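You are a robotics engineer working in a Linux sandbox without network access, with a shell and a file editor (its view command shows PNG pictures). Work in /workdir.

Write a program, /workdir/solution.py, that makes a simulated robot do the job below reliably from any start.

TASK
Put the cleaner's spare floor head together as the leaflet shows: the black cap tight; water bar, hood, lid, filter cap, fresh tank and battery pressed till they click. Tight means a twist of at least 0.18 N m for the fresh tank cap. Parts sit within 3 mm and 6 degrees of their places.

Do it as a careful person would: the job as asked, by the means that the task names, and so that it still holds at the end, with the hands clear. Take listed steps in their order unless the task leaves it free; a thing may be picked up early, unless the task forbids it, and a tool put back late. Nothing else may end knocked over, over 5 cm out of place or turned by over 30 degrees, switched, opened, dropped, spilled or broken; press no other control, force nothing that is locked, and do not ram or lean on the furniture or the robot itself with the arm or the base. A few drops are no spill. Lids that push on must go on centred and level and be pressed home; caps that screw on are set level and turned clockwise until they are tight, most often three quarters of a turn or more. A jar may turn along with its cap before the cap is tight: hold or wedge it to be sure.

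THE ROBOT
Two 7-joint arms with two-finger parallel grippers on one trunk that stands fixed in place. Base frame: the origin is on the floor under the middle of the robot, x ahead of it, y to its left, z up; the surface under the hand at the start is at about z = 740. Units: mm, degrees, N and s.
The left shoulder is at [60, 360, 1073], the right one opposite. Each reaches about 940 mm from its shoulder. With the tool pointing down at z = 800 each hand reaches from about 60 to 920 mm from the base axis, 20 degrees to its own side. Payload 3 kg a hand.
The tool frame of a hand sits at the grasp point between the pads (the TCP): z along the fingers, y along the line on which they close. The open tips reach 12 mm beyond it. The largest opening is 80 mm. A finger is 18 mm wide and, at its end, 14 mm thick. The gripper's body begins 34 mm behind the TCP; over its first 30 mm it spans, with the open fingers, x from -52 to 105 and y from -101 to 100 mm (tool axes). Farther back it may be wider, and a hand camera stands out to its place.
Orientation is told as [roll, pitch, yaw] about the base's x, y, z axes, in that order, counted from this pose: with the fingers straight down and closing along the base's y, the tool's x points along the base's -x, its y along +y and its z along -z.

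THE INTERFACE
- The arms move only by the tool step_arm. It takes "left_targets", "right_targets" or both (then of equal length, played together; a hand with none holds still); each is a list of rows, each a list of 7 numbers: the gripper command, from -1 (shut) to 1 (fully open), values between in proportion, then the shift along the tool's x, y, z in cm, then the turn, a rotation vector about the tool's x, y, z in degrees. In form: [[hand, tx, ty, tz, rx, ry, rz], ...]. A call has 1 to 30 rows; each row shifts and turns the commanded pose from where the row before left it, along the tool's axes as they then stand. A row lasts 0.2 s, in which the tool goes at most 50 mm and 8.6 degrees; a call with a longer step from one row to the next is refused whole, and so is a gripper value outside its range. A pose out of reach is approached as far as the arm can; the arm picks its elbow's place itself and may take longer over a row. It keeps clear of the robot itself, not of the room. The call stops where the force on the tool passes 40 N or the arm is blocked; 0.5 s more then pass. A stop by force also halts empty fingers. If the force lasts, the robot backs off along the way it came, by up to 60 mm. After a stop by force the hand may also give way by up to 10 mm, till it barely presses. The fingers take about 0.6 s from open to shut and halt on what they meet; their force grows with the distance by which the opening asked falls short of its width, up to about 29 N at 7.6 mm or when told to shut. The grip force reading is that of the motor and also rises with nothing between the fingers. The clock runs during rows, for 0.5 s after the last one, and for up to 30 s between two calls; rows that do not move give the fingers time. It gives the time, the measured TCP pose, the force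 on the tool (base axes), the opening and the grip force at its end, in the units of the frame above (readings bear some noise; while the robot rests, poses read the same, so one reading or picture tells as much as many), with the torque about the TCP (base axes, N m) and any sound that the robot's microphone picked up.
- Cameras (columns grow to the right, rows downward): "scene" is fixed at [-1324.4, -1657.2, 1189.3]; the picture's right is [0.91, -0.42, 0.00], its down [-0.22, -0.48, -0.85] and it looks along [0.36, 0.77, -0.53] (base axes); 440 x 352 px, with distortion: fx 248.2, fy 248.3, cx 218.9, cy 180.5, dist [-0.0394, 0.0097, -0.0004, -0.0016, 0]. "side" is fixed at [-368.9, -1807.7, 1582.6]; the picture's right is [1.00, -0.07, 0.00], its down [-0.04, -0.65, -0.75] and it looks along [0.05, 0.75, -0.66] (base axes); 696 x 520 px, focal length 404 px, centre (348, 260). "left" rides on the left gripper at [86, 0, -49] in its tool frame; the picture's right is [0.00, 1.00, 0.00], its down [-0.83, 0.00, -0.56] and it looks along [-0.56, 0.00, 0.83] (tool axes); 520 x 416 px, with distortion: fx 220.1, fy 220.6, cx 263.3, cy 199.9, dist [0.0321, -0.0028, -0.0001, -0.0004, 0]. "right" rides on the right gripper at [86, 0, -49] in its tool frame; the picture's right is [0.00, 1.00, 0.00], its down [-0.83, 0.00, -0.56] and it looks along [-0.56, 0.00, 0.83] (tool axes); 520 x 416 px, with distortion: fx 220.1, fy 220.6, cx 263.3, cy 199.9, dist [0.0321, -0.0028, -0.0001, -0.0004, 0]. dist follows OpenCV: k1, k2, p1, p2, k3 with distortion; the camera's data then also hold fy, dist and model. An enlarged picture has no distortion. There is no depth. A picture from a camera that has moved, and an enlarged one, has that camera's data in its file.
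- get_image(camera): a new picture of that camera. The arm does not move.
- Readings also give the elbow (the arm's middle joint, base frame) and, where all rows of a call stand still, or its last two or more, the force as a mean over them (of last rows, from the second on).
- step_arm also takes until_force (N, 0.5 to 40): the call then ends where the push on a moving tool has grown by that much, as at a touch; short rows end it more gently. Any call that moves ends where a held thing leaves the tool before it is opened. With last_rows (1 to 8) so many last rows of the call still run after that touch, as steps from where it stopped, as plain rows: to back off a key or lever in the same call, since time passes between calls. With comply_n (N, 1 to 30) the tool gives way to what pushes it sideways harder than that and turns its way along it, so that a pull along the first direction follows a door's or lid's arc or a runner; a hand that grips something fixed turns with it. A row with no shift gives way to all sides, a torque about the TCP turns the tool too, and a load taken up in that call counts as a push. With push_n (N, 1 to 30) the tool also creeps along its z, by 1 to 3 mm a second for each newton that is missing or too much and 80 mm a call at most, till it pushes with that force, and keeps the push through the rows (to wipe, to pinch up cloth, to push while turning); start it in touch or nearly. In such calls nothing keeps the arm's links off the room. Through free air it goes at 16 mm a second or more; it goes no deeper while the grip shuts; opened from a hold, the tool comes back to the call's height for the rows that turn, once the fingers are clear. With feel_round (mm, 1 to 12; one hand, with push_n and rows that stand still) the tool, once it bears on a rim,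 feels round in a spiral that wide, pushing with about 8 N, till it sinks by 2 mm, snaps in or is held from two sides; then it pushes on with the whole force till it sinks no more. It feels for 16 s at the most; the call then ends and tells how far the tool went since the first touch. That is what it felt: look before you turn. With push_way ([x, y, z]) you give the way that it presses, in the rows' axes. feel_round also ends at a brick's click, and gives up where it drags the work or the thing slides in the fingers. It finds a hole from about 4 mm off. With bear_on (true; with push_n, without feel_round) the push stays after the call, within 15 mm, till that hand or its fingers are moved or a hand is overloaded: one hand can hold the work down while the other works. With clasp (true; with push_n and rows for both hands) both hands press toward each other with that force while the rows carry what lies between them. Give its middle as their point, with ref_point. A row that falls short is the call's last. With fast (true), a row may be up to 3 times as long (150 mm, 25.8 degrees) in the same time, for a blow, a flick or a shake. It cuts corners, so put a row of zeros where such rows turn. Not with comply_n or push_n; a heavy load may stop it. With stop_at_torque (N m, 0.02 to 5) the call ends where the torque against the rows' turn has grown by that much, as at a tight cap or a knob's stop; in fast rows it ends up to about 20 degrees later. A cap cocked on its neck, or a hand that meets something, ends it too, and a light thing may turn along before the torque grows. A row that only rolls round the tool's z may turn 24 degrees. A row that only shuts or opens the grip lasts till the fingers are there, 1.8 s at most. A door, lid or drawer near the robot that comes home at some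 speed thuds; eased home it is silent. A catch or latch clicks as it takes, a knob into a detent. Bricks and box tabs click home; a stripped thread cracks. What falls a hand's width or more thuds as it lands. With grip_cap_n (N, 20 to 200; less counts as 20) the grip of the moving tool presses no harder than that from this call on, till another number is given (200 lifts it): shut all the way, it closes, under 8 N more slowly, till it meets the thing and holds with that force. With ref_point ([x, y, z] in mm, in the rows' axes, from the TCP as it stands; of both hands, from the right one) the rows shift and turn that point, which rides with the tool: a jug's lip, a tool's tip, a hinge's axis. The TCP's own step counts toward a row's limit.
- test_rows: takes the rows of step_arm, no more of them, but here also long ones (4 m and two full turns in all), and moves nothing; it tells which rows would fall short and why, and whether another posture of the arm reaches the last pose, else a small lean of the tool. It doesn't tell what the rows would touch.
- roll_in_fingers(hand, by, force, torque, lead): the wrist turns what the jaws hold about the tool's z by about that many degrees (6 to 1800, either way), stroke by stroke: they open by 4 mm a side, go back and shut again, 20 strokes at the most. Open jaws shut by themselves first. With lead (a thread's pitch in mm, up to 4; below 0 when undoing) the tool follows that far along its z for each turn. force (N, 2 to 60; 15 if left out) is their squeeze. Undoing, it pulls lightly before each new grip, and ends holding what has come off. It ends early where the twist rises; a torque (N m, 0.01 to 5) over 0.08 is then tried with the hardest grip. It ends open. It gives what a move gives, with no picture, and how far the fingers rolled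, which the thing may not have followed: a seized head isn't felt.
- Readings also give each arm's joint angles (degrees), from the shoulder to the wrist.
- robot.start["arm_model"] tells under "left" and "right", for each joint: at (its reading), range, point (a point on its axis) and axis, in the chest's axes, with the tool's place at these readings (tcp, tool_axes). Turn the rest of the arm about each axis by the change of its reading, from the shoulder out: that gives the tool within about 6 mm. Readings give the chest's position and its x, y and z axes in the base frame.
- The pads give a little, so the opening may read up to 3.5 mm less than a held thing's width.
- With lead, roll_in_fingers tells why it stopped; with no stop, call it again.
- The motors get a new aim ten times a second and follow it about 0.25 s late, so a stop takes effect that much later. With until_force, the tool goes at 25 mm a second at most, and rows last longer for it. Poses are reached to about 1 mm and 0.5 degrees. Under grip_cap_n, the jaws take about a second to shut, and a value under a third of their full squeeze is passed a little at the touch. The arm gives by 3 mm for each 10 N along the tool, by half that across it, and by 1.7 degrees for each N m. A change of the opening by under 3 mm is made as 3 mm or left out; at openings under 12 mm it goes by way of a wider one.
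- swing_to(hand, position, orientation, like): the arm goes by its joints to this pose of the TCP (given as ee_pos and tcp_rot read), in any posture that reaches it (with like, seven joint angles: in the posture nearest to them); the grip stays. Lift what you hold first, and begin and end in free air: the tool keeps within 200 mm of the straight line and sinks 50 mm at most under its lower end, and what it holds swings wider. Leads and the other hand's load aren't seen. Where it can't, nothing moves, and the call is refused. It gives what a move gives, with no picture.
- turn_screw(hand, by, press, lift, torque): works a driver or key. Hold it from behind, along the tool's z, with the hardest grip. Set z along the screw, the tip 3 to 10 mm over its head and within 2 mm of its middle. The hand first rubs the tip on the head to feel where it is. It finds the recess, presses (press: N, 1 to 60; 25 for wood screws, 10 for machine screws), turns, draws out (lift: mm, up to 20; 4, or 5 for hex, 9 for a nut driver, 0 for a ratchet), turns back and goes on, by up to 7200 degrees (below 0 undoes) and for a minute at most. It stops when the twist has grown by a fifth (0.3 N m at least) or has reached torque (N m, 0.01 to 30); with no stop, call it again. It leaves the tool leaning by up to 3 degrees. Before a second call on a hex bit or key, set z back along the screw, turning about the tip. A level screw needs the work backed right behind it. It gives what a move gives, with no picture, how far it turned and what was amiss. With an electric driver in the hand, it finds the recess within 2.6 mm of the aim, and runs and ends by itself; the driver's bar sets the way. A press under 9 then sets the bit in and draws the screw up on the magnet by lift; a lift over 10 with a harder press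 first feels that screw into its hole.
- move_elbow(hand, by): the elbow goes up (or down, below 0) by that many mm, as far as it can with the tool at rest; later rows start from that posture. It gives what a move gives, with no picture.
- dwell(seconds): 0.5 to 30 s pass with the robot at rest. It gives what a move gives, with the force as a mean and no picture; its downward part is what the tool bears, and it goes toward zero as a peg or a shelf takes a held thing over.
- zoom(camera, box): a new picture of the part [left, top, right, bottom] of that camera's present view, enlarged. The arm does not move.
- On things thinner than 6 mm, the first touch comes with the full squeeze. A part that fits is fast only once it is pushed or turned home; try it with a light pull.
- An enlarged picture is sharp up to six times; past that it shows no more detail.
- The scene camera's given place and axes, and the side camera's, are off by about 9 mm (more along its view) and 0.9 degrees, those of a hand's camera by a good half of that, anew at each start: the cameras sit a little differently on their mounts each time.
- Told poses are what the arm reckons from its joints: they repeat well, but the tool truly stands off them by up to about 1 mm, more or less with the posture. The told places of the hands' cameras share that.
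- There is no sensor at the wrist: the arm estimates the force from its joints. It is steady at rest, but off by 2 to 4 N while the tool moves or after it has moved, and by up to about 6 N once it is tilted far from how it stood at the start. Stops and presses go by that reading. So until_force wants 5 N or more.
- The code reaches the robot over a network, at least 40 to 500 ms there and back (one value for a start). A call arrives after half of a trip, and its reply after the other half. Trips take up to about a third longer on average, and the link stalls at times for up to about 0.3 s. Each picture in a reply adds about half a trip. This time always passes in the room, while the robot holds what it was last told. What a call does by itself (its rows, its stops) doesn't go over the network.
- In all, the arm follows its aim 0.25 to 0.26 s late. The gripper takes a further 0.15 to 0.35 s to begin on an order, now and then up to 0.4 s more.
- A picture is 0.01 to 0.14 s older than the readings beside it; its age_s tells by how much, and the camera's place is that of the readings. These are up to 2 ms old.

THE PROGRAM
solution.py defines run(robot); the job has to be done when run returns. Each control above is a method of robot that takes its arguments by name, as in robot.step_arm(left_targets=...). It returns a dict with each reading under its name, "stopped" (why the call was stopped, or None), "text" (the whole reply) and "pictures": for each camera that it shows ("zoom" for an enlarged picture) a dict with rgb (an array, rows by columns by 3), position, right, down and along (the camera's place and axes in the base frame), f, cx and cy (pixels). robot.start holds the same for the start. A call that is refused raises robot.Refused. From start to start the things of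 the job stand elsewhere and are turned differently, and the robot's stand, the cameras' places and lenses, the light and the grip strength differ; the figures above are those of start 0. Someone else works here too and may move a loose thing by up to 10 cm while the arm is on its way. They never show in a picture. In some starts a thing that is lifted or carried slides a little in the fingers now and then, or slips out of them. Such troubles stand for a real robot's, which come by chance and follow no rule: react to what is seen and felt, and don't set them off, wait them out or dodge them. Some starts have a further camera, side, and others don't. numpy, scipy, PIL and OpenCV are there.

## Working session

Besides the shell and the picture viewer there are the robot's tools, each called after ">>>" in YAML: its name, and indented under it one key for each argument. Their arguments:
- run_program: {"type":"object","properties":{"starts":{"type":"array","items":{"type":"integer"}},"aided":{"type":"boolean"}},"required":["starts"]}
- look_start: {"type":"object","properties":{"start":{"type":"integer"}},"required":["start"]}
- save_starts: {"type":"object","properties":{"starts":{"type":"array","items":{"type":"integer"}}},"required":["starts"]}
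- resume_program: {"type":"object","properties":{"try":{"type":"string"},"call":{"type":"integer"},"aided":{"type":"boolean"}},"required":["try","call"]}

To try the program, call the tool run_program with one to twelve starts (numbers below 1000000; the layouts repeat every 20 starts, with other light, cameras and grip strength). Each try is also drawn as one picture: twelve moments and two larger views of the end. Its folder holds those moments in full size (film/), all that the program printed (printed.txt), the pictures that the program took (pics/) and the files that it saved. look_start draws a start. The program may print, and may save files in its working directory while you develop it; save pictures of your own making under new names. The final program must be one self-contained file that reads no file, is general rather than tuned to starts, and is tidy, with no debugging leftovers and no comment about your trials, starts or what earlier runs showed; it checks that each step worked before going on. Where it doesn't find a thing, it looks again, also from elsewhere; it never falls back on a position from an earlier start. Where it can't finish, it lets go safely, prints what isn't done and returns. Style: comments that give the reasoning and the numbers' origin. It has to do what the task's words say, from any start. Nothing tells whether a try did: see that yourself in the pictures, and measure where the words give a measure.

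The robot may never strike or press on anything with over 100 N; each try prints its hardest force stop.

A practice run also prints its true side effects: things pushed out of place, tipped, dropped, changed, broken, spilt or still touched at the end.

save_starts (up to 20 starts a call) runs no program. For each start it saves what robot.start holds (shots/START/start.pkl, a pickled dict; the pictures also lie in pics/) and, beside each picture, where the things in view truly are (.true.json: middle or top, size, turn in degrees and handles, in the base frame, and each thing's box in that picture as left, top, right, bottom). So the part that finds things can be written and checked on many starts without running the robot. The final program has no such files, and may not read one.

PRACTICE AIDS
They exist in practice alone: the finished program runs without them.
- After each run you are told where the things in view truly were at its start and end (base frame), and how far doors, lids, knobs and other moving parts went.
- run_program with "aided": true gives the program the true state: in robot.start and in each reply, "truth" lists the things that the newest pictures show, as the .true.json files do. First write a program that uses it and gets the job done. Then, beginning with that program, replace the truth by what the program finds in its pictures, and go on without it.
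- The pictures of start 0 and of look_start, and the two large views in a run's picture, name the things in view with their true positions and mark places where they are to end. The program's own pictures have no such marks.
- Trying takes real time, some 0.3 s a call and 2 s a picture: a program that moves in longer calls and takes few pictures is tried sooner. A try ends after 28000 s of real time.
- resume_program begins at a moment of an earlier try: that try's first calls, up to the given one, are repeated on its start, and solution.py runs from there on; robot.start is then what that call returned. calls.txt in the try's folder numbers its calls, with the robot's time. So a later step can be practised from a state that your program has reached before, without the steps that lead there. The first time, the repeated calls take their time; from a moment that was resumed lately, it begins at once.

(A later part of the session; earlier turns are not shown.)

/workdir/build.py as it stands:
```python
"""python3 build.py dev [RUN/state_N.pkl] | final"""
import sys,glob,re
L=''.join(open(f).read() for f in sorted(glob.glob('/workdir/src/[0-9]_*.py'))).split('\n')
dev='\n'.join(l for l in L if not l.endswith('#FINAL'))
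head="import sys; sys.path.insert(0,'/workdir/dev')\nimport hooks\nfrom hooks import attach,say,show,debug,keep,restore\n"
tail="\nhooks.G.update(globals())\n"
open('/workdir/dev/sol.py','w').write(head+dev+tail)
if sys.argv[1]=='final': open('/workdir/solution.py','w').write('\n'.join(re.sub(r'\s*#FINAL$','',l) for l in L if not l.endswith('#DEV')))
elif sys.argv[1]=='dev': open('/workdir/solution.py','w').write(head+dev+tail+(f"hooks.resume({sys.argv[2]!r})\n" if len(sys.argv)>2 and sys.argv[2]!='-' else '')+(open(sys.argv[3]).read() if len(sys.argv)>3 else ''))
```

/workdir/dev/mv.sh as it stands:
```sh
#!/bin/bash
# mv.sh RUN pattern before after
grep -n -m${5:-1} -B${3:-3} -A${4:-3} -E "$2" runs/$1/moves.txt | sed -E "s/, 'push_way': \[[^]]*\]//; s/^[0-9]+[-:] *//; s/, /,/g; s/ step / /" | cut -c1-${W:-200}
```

>>> run_program:
  starts: [57,58,60,62,64,65,67,71]
  aided: true

```text
start 57: the simulator could not run this start; take another

start 58: the program ran to its end; ended at 964 s after 503 calls; force stops 0; side effects: none; picture: runs/034_start58/film.png
truly, at the start (base frame, mm): floor head chassis middle [533.0, 88.0, 778.0], turned -90.0 degrees; rear wheel middle [681.0, 418.0, 766.0], turned -91.0 degrees; short roller middle [438.0, 355.0, 767.0], turned -91.0 degrees; lint comb middle [576.0, 352.0, 758.0], turned -91.0 degrees; rear wheel middle [680.0, 364.0, 766.0], turned -91.0 degrees; short roller middle [515.0, 354.0, 767.0], turned -91.0 degrees; lint comb middle [618.0, 351.0, 758.0], turned -91.0 degrees; small dirty-water tank middle [653.0, -124.0, 783.0], turned -84.0 degrees; dirt basket middle [674.0, -301.0, 777.0], turned -84.0 degrees; red float middle [480.0, -201.0, 756.0], turned -84.0 degrees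; foam filter middle [473.0, -135.0, 755.0], turned -84.0 degrees; inlet sieve middle [477.0, -266.0, 755.0], turned -84.0 degrees; water bar middle [401.0, -222.0, 755.0], turned -71.0 degrees; roller hood middle [562.0, 494.0, 763.0], turned -1.0 degrees; dirty tank lid middle [547.0, -314.0, 757.0], turned -84.0 degrees; filter cap middle [545.0, -130.0, 757.0], turned -84.0 degrees
truly, at the end (base frame, mm): floor head chassis middle [533.0, 88.0, 778.0], turned -90.0 degrees; rear wheel middle [648.0, 180.0, 763.0], turned -90.0 degrees; short roller middle [431.0, 156.0, 765.0], turned -90.0 degrees; lint comb middle [466.0, 21.0, 776.0], turned -90.0 degrees; rear wheel middle [649.0, -3.0, 763.0], turned -90.0 degrees; short roller middle [431.0, 20.0, 765.0], turned -90.0 degrees; lint comb middle [466.0, 156.0, 776.0], turned -90.0 degrees; small dirty-water tank middle [565.0, -3.0, 801.0], turned -90.0 degrees; dirt basket middle [565.0, -3.0, 799.0], turned -90.0 degrees; red float middle [565.0, -3.0, 782.0], turned -23.0 degrees; foam filter middle [565.0, -2.0, 860.0], turned -143.0 degrees; inlet sieve middle [542.0, 180.0, 847.0], turned -85.0 degrees; water bar middle [495.0, 88.0, 776.0], turned -90.0 degrees; roller hood middle [438.0, 88.0, 799.0], turned -90.0 degrees; dirty tank lid middle [565.0, -3.0, 848.0], turned -90.0 degrees; filter cap middle [565.0, -3.0, 863.0], turned -130.0 degrees
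ALL DONE 959.4 clicks 6

start 60: the simulator could not run this start; take another

start 62: the simulator could not run this start; take another

start 64: the program ran to its end; ended at 1111 s after 542 calls; force stops 1, the hardest at 40 N; side effects: none; picture: runs/034_start64/film.png
truly, at the start (base frame, mm): floor head chassis middle [461.0, 94.0, 778.0], turned -93.0 degrees; rear wheel middle [623.0, 427.0, 766.0], turned -90.0 degrees; short roller middle [381.0, 359.0, 767.0], turned -90.0 degrees; lint comb middle [519.0, 359.0, 758.0], turned -90.0 degrees; rear wheel middle [686.0, 429.0, 762.0], turned -49.0 degrees; short roller middle [458.0, 359.0, 767.0], turned -90.0 degrees; lint comb middle [561.0, 359.0, 758.0], turned -90.0 degrees; small dirty-water tank middle [581.0, -185.0, 783.0], turned 148.0 degrees; dirt basket middle [602.0, -303.0, 777.0], turned -90.0 degrees; red float middle [420.0, -183.0, 756.0], turned -90.0 degrees; foam filter middle [420.0, -117.0, 755.0], turned -90.0 degrees; inlet sieve middle [410.0, -247.0, 755.0], turned -90.0 degrees; water bar middle [364.0, -215.0, 757.0], turned -90.0 degrees; roller hood middle [502.0, 500.0, 763.0], turned 0.0 degrees; dirty tank lid middle [474.0, -303.0, 757.0], turned -90.0 degrees; filter cap middle [492.0, -119.0, 757.0], turned -90.0 degrees
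truly, at the end (base frame, mm): floor head chassis middle [460.0, 94.0, 778.0], turned -93.0 degrees; rear wheel middle [571.0, -3.0, 763.0], turned -93.0 degrees; rear wheel middle [580.0, 180.0, 763.0], turned 88.0 degrees; short roller middle [355.0, 31.0, 765.0], turned -93.0 degrees; small dirty-water tank middle [488.0, 2.0, 801.0], turned -93.0 degrees; water bar middle [422.0, 96.0, 776.0], turned -93.0 degrees; roller hood middle [365.0, 99.0, 799.0], turned -93.0 degrees; dirty tank lid middle [488.0, 2.0, 848.0], turned -93.0 degrees; filter cap middle [488.0, 2.0, 863.0], turned -152.0 degrees; small fresh-water tank middle [496.0, 184.0, 806.0], turned -93.0 degrees; fresh tank cap middle [473.0, 185.0, 847.0], turned -146.0 degrees; battery pack middle [474.0, 94.0, 786.0], turned 87.0 degrees; parts tray middle [502.0, 415.0, 746.0], turned -90.0 degrees
ALL DONE 1106.3 clicks 6

start 65: the program ran to its end; ended at 1013 s after 489 calls; force stops 0; side effects: none; picture: runs/034_start65/film.png
truly, at the start (base frame, mm): floor head chassis middle [515.0, 99.0, 778.0], turned -95.0 degrees; rear wheel middle [744.0, 478.0, 762.0], turned 114.0 degrees; short roller middle [431.0, 359.0, 767.0], turned -90.0 degrees; lint comb middle [554.0, 372.0, 758.0], turned 89.0 degrees; rear wheel middle [673.0, 373.0, 766.0], turned -90.0 degrees; short roller middle [508.0, 359.0, 767.0], turned -90.0 degrees; lint comb middle [611.0, 359.0, 758.0], turned -90.0 degrees; small dirty-water tank middle [671.0, -132.0, 783.0], turned -91.0 degrees; dirt basket middle [670.0, -310.0, 777.0], turned -91.0 degrees; red float middle [490.0, -187.0, 756.0], turned -91.0 degrees; foam filter middle [491.0, -121.0, 755.0], turned -91.0 degrees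; inlet sieve middle [479.0, -251.0, 755.0], turned -91.0 degrees; water bar middle [434.0, -218.0, 757.0], turned -91.0 degrees; roller hood middle [552.0, 500.0, 763.0], turned 0.0 degrees; dirty tank lid middle [542.0, -308.0, 757.0], turned -91.0 degrees; filter cap middle [563.0, -124.0, 757.0], turned -91.0 degrees
truly, at the end (base frame, mm): floor head chassis middle [514.0, 100.0, 778.0], turned -95.0 degrees; rear wheel middle [638.0, 181.0, 763.0], turned 85.0 degrees; short roller middle [407.0, 41.0, 765.0], turned -95.0 degrees; lint comb middle [454.0, 174.0, 776.0], turned 85.0 degrees; rear wheel middle [622.0, -3.0, 763.0], turned -95.0 degrees; short roller middle [419.0, 177.0, 765.0], turned -95.0 degrees; lint comb middle [441.0, 38.0, 776.0], turned -95.0 degrees; small dirty-water tank middle [538.0, 6.0, 801.0], turned 85.0 degrees; dirt basket middle [539.0, 6.0, 799.0], turned -95.0 degrees; red float middle [539.0, 7.0, 782.0], turned -19.0 degrees; foam filter middle [539.0, 6.0, 860.0], turned -126.0 degrees; inlet sieve middle [532.0, 190.0, 847.0], turned -49.0 degrees; water bar middle [476.0, 103.0, 776.0], turned -95.0 degrees; roller hood middle [420.0, 108.0, 799.0], turned -95.0 degrees; dirty tank lid middle [538.0, 6.0, 848.0], turned -95.0 degrees; filter cap middle [538.0, 6.0, 863.0], turned -141.0 degrees
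ALL DONE 1008.4 clicks 6

start 67: the program ran to its end; ended at 990 s after 508 calls; force stops 0; side effects: none; picture: runs/034_start67/film.png
truly, at the start (base frame, mm): floor head chassis middle [429.0, 133.0, 778.0], turned -4.0 degrees; rear wheel middle [433.0, 596.0, 766.0], turned 0.0 degrees; short roller middle [502.0, 354.0, 767.0], turned 0.0 degrees; lint comb middle [502.0, 492.0, 758.0], turned 0.0 degrees; rear wheel middle [487.0, 596.0, 766.0], turned 0.0 degrees; short roller middle [502.0, 431.0, 767.0], turned 0.0 degrees; lint comb middle [645.0, 509.0, 754.0], turned -129.0 degrees; small dirty-water tank middle [577.0, -88.0, 783.0], turned -90.0 degrees; dirt basket middle [578.0, -266.0, 777.0], turned -90.0 degrees; red float middle [397.0, -144.0, 756.0], turned -90.0 degrees; foam filter middle [397.0, -78.0, 755.0], turned -90.0 degrees; inlet sieve middle [386.0, -208.0, 755.0], turned -90.0 degrees; water bar middle [341.0, -176.0, 757.0], turned -90.0 degrees; roller hood middle [361.0, 475.0, 763.0], turned 90.0 degrees; dirty tank lid middle [450.0, -265.0, 757.0], turned -90.0 degrees; filter cap middle [469.0, -81.0, 757.0], turned -90.0 degrees
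truly, at the end (base frame, mm): floor head chassis middle [429.0, 133.0, 778.0], turned -4.0 degrees; rear wheel middle [345.0, 256.0, 763.0], turned -4.0 degrees; short roller middle [353.0, 36.0, 765.0], turned 176.0 degrees; lint comb middle [492.0, 61.0, 776.0], turned -4.0 degrees; rear wheel middle [529.0, 243.0, 763.0], turned -4.0 degrees; short roller middle [490.0, 27.0, 765.0], turned -4.0 degrees; lint comb middle [357.0, 71.0, 776.0], turned 176.0 degrees; small dirty-water tank middle [523.0, 159.0, 801.0], turned 176.0 degrees; dirt basket middle [524.0, 159.0, 799.0], turned -4.0 degrees; red float middle [524.0, 159.0, 782.0], turned 68.0 degrees; foam filter middle [523.0, 159.0, 860.0], turned -74.0 degrees; inlet sieve middle [338.0, 148.0, 846.0], turned -51.0 degrees; water bar middle [426.0, 95.0, 776.0], turned -4.0 degrees; roller hood middle [422.0, 39.0, 799.0], turned -4.0 degrees; dirty tank lid middle [523.0, 159.0, 848.0], turned -4.0 degrees; filter cap middle [523.0, 159.0, 863.0], turned -63.0 degrees
ALL DONE 984.4 clicks 6

start 71: the program ran to its end; ended at 1218 s after 561 calls; force stops 0; side effects: none; picture: runs/034_start71/film.png
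truly, at the start (base frame, mm): floor head chassis middle [447.0, 157.0, 778.0], turned 4.0 degrees; rear wheel middle [623.0, 477.0, 766.0], turned -90.0 degrees; short roller middle [381.0, 409.0, 767.0], turned -90.0 degrees; lint comb middle [519.0, 409.0, 758.0], turned -90.0 degrees; rear wheel middle [692.0, 505.0, 762.0], turned -14.0 degrees; short roller middle [458.0, 409.0, 767.0], turned -90.0 degrees; lint comb middle [561.0, 409.0, 758.0], turned -90.0 degrees; small dirty-water tank middle [591.0, -87.0, 783.0], turned -89.0 degrees; dirt basket middle [595.0, -265.0, 777.0], turned -89.0 degrees; red float middle [412.0, -148.0, 756.0], turned -89.0 degrees; foam filter middle [411.0, -82.0, 755.0], turned -89.0 degrees; inlet sieve middle [409.0, -199.0, 755.0], turned 157.0 degrees; water bar middle [356.0, -180.0, 757.0], turned -89.0 degrees; roller hood middle [502.0, 550.0, 763.0], turned 0.0 degrees; dirty tank lid middle [467.0, -267.0, 757.0], turned -89.0 degrees; filter cap middle [483.0, -83.0, 757.0], turned -89.0 degrees
truly, at the end (base frame, mm): floor head chassis middle [447.0, 158.0, 778.0], turned 3.0 degrees; rear wheel middle [531.0, 280.0, 763.0], turned -177.0 degrees; short roller middle [384.0, 52.0, 765.0], turned -177.0 degrees; lint comb middle [383.0, 87.0, 776.0], turned -177.0 degrees; rear wheel middle [348.0, 269.0, 763.0], turned 3.0 degrees; short roller middle [522.0, 60.0, 765.0], turned -177.0 degrees; lint comb middle [519.0, 95.0, 776.0], turned 3.0 degrees; small dirty-water tank middle [537.0, 196.0, 801.0], turned -177.0 degrees; dirt basket middle [538.0, 195.0, 799.0], turned 3.0 degrees; red float middle [537.0, 195.0, 782.0], turned -42.0 degrees; foam filter middle [538.0, 195.0, 861.0], turned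 -26.0 degrees; inlet sieve middle [355.0, 161.0, 846.0], turned 159.0 degrees; water bar middle [449.0, 120.0, 776.0], turned 3.0 degrees; roller hood middle [452.0, 63.0, 799.0], turned 3.0 degrees; dirty tank lid middle [537.0, 196.0, 848.0], turned 3.0 degrees; filter cap middle [537.0, 196.0, 863.0], turned -40.0 degrees
TROUBLE roller it slipped from the fingers
TROUBLE bar it slipped from the fingers
ALL DONE 1212.6 clicks 6
```

```bash
cd /workdir; python3 dev/summ.py 034 | sed 's/wheel:check\[[^]]*\] | //g'
```

```text
034_start57 | []
034_start58 | wheel:held[0.1, -0.0, 3.0, 0.0, 1.2, 0.1] | float:check0.0 | <ALL DONE 959.4 clicks 6> | [' turned 1092 [-0.25  0.69  0.68] 0.75 clicks 5']
034_start60 | []
034_start62 | []
034_start64 | filter_cap:short8.7 | cap:#469pop | <ALL DONE 1106.3 clicks 6> | [' turned 1085 [-0.25  0.53  0.71] 0.62 clicks 5']
034_start65 | roller:gap 2.5 2.8 | sieve:short6.2 | battery:held[-0.4, 0.1, 5.2, 0.1, -1.6, 0.2] | <ALL DONE 1008.4 clicks 6> | [' turned 1087 [-0.19  0.58  0.39] 0.45 clicks 5']
034_start67 | wheel:held[1.6, -0.2, -3.2, -0.6, 1.8, -0.2] | dirty:check0.35 | cap:#408pop | <ALL DONE 984.4 clicks 6> | [' turned 1093 [0.08 0.27 0.38 0.71] 0.56 clicks 5']
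034_start71 | roller:#62LEFT | <TROUBLE roller it slipped from the fingers> | roller:again roller 0.45 [446.1 298 | bar:#137LEFT | <TROUBLE bar it slipped from the fingers> | bar:again bar 0.77 [ 356.1 -180. | basket:short6.1 | basket:held[-0.1, 0.2, 5.6, 0.0, -0.6, -0.8] | cap:#455pop | <ALL DONE 1212.6 clicks 6> | [' turned 1101 [0.1  0.22 0.32 0.46 0.58] 0.52 clicks 5']
```

```bash
cd /workdir; ls -la runs/034_start57 runs/034_start60 runs/034_start62 | head -30; free -g | head -2; df -h /workdir | tail -1; for s in 64 67 71; do echo == $s; W=130 dev/mv.sh 034_start$s 'heard: pop' 3 2 1 | sed "s/{'stop_at_torque': 0.3[^}]*}/TURN/"; done; W=140 dev/mv.sh 034_start71 'the held' 1 0 2;  W=140 dev/mv.sh 034_start64 'passed its limit' 1 0 1
```

```text
runs/034_start57:
total 124
drwxr-xr-x  4 agent agent   4096 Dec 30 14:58 .
drwxr-xr-x 82 agent agent   4096 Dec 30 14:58 ..
drwxr-xr-x  2 agent agent   4096 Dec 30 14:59 .link
-rw-r--r--  1 agent agent   1505 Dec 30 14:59 moves.txt
drwxr-xr-x  2 agent agent   4096 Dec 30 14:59 pics
-rw-r--r--  1 agent agent      0 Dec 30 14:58 printed.txt
-rw-r--r--  1 agent agent 104201 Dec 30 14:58 solution.py

runs/034_start60:
total 124
drwxr-xr-x  4 agent agent   4096 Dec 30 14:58 .
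drwxr-xr-x 82 agent agent   4096 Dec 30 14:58 ..
drwxr-xr-x  2 agent agent   4096 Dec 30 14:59 .link
-rw-r--r--  1 agent agent   1507 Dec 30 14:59 moves.txt
drwxr-xr-x  2 agent agent   4096 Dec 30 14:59 pics
-rw-r--r--  1 agent agent      0 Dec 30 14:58 printed.txt
-rw-r--r--  1 agent agent 104201 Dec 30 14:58 solution.py

runs/034_start62:
total 124
drwxr-xr-x  4 agent agent   4096 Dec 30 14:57 .
drwxr-xr-x 82 agent agent   4096 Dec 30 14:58 ..
drwxr-xr-x  2 agent agent   4096 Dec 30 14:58 .link
-rw-r--r--  1 agent agent   1523 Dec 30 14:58 moves.txt
drwxr-xr-x  2 agent agent   4096 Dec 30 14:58 pics
-rw-r--r--  1 agent agent      0 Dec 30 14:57 printed.txt
-rw-r--r--  1 agent agent 104201 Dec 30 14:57 solution.py
               total        used        free      shared  buff/cache   available
Mem:               3           0           3           0           0           3
/dev/vda        252G  5.2G   76G   7% /
== 64
#466 951s l [474.0,185.5,859.0] [-0.2,-0.1,-78.1] F[-1.1,1.5,0.4] T[-0.25,-0.05,0.07] w51.7 g0.1   
#467 952s l [473.0,185.2,859.2] [-0.2,-0.1,-78.1] F[-0.9,1.7,-0.4] T[-0.23,-0.05,0.07] w51.7 g0.0   
#468 954s l [473.2,186.3,859.1] [-0.2,0.0,-77.6] F[-1.8,3.8,-1.3] T[-0.08,-0.12,0.09] w41.4 g18.4 {'grip_cap_n': 20}  
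#469 956s l [473.5,185.6,858.9] [-0.1,0.0,-107.8] F[0.4,2.1,2.1] T[-0.13,0.1,0.04] w41.0 g37.1 {'stop_at_torque': 0.3,'grip_cap_n'
#470 958s l [473.1,185.6,857.9] [0.2,0.2,-107.9] F[0.2,0.0,-1.1] T[-0.02,0.0,0.01] w52.1 g0.0 {'grip_cap_n': 200}  heard: snap 
turned 751 [-0.03] -0.0 clicks 5
== 67
turned 601 [0.02] -0.02 clicks 5
#406 786s l [337.2,149.2,860.5] [0.0,0.1,-169.1] F[-1.9,-0.4,-0.5] T[0.01,-0.41,0.03] w52.3 g0.0   head pan,tilt: [17.1,53.6] 
#407 788s l [337.6,148.3,860.3] [0.0,0.1,-169.1] F[-2.0,0.6,0.1] T[-0.09,-0.39,-0.01] w52.3 g0.1   head pan,tilt: [17.1,53.6] 
#408 790s l [337.6,148.6,860.2] [0.0,0.1,-169.1] F[-1.1,-0.6,0.3] T[0.1,-0.17,0.06] w41.1 g18.9 {'grip_cap_n': 20}  head pan,tilt:
#409 792s l [337.3,148.5,859.9] [0.1,0.0,161.0] F[-2.4,0.3,5.0] T[0.02,-0.23,0.09] w40.8 g37.2 {'stop_at_torque': 0.3,'grip_cap_n'
#410 793s l [337.1,148.2,859.2] [0.1,0.0,160.8] F[-1.3,-0.8,1.0] T[0.06,-0.3,0.07] w51.7 g0.0 {'grip_cap_n': 200}  head pan,tilt: 
== 71
#452 980s l [354.7,161.7,862.3] [0.1,0.3,-161.5] F[1.6,-1.2,-1.9] T[-0.02,0.26,0.06] w51.9 g0.0   
#453 982s l [354.0,160.8,862.1] [0.1,0.3,-161.5] F[2.0,-1.0,-1.5] T[-0.06,0.26,0.07] w51.9 g0.0   
#454 984s l [354.7,160.3,862.1] [0.1,0.3,-161.5] F[1.9,-0.7,-1.5] T[-0.09,0.24,0.06] w51.9 g0.2   
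#455 986s l [354.8,160.6,862.0] [-0.2,0.0,-161.5] F[1.8,-2.2,1.6] T[-0.06,0.15,0.0] w41.6 g19.7 {'grip_cap_n': 20}  heard: pop 
#456 988s l [354.5,160.9,861.9] [-0.2,0.0,168.4] F[1.2,-0.4,4.2] T[-0.07,0.43,-0.06] w41.4 g32.1 {'stop_at_torque': 0.3,'grip_cap_
#457 990s l [354.7,160.6,860.8] [-0.2,0.0,168.3] F[2.1,-1.3,1.4] T[0.0,0.42,-0.05] w52.4 g0.0 {'grip_cap_n': 200}  heard: snap 
#61 111s l [458.7,409.1,804.6] [-0.1,-0.4,-90.1] F[2.0,-1.8,-1.4] T[0.21,0.29,0.03] w45.0 g33.4   
#62 114s l [484.2,265.2,871.9] [0.0,0.1,-51.7] F[1.6,0.6,-0.4] T[-0.14,0.09,0.05] w0.0 g24.9  STOP stopped in row 8 (left hand): the held th
--
#136 279s l [356.5,-181.6,773.5] [-0.1,-0.2,-89.2] F[0.1,-0.7,0.2] T[-0.09,0.16,0.22] w13.1 g33.1 {'grip_cap_n': 200}  
#137 281s l [356.1,-181.1,803.2] [-0.1,-0.2,-89.2] F[1.9,-2.2,-1.6] T[0.09,0.16,-0.04] w0.0 g23.1  STOP stopped in row 4 (left hand): the he
#539 1104s l [474.1,93.7,822.2] [0.0,0.1,-120.0] F[-3.0,4.0,18.3] T[-0.12,-0.12,0.15] w0.0 g29.4 {'push_n': 19}  heard: snap 
#540 1105s l [474.0,93.5,822.4] [0.0,0.1,-120.1] F[0.1,0.0,0.3] T[0.05,-0.15,0.04] w9.9 g0.0  STOP stopped in row 1 (left hand): the force o
```

```bash
cd /workdir && python3 build.py final && wc solution.py && awk 'length>125{print FILENAME": "FNR": "length}' solution.py; grep -n -i -E "DEV|trial|start [0-9]|open\(|pickle|truth" solution.py | head -20; python3 -m pyflakes solution.py 2>&1 | head
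```

```text
  1848  12982 101202 solution.py
solution.py: 444: 128
solution.py: 707: 126
solution.py: 727: 126
solution.py: 1347: 129
solution.py: 1354: 127
solution.py: 1554: 126
496:    """A quick function that tells, for many trial moves at once, the share of edges that they meet."""
509:    """A random search, ever narrower about the best trials, with a slight liking for small moves."""
516:        trials = moves[:, None] + random.normal(size=(24, 60, 6)) * spread * width * np.linspace(0, 1.5, 60)[:, None]
517:        moves = trials[np.arange(24), score(trials).argmax(1)]
python3.13: No module named pyflakes
```

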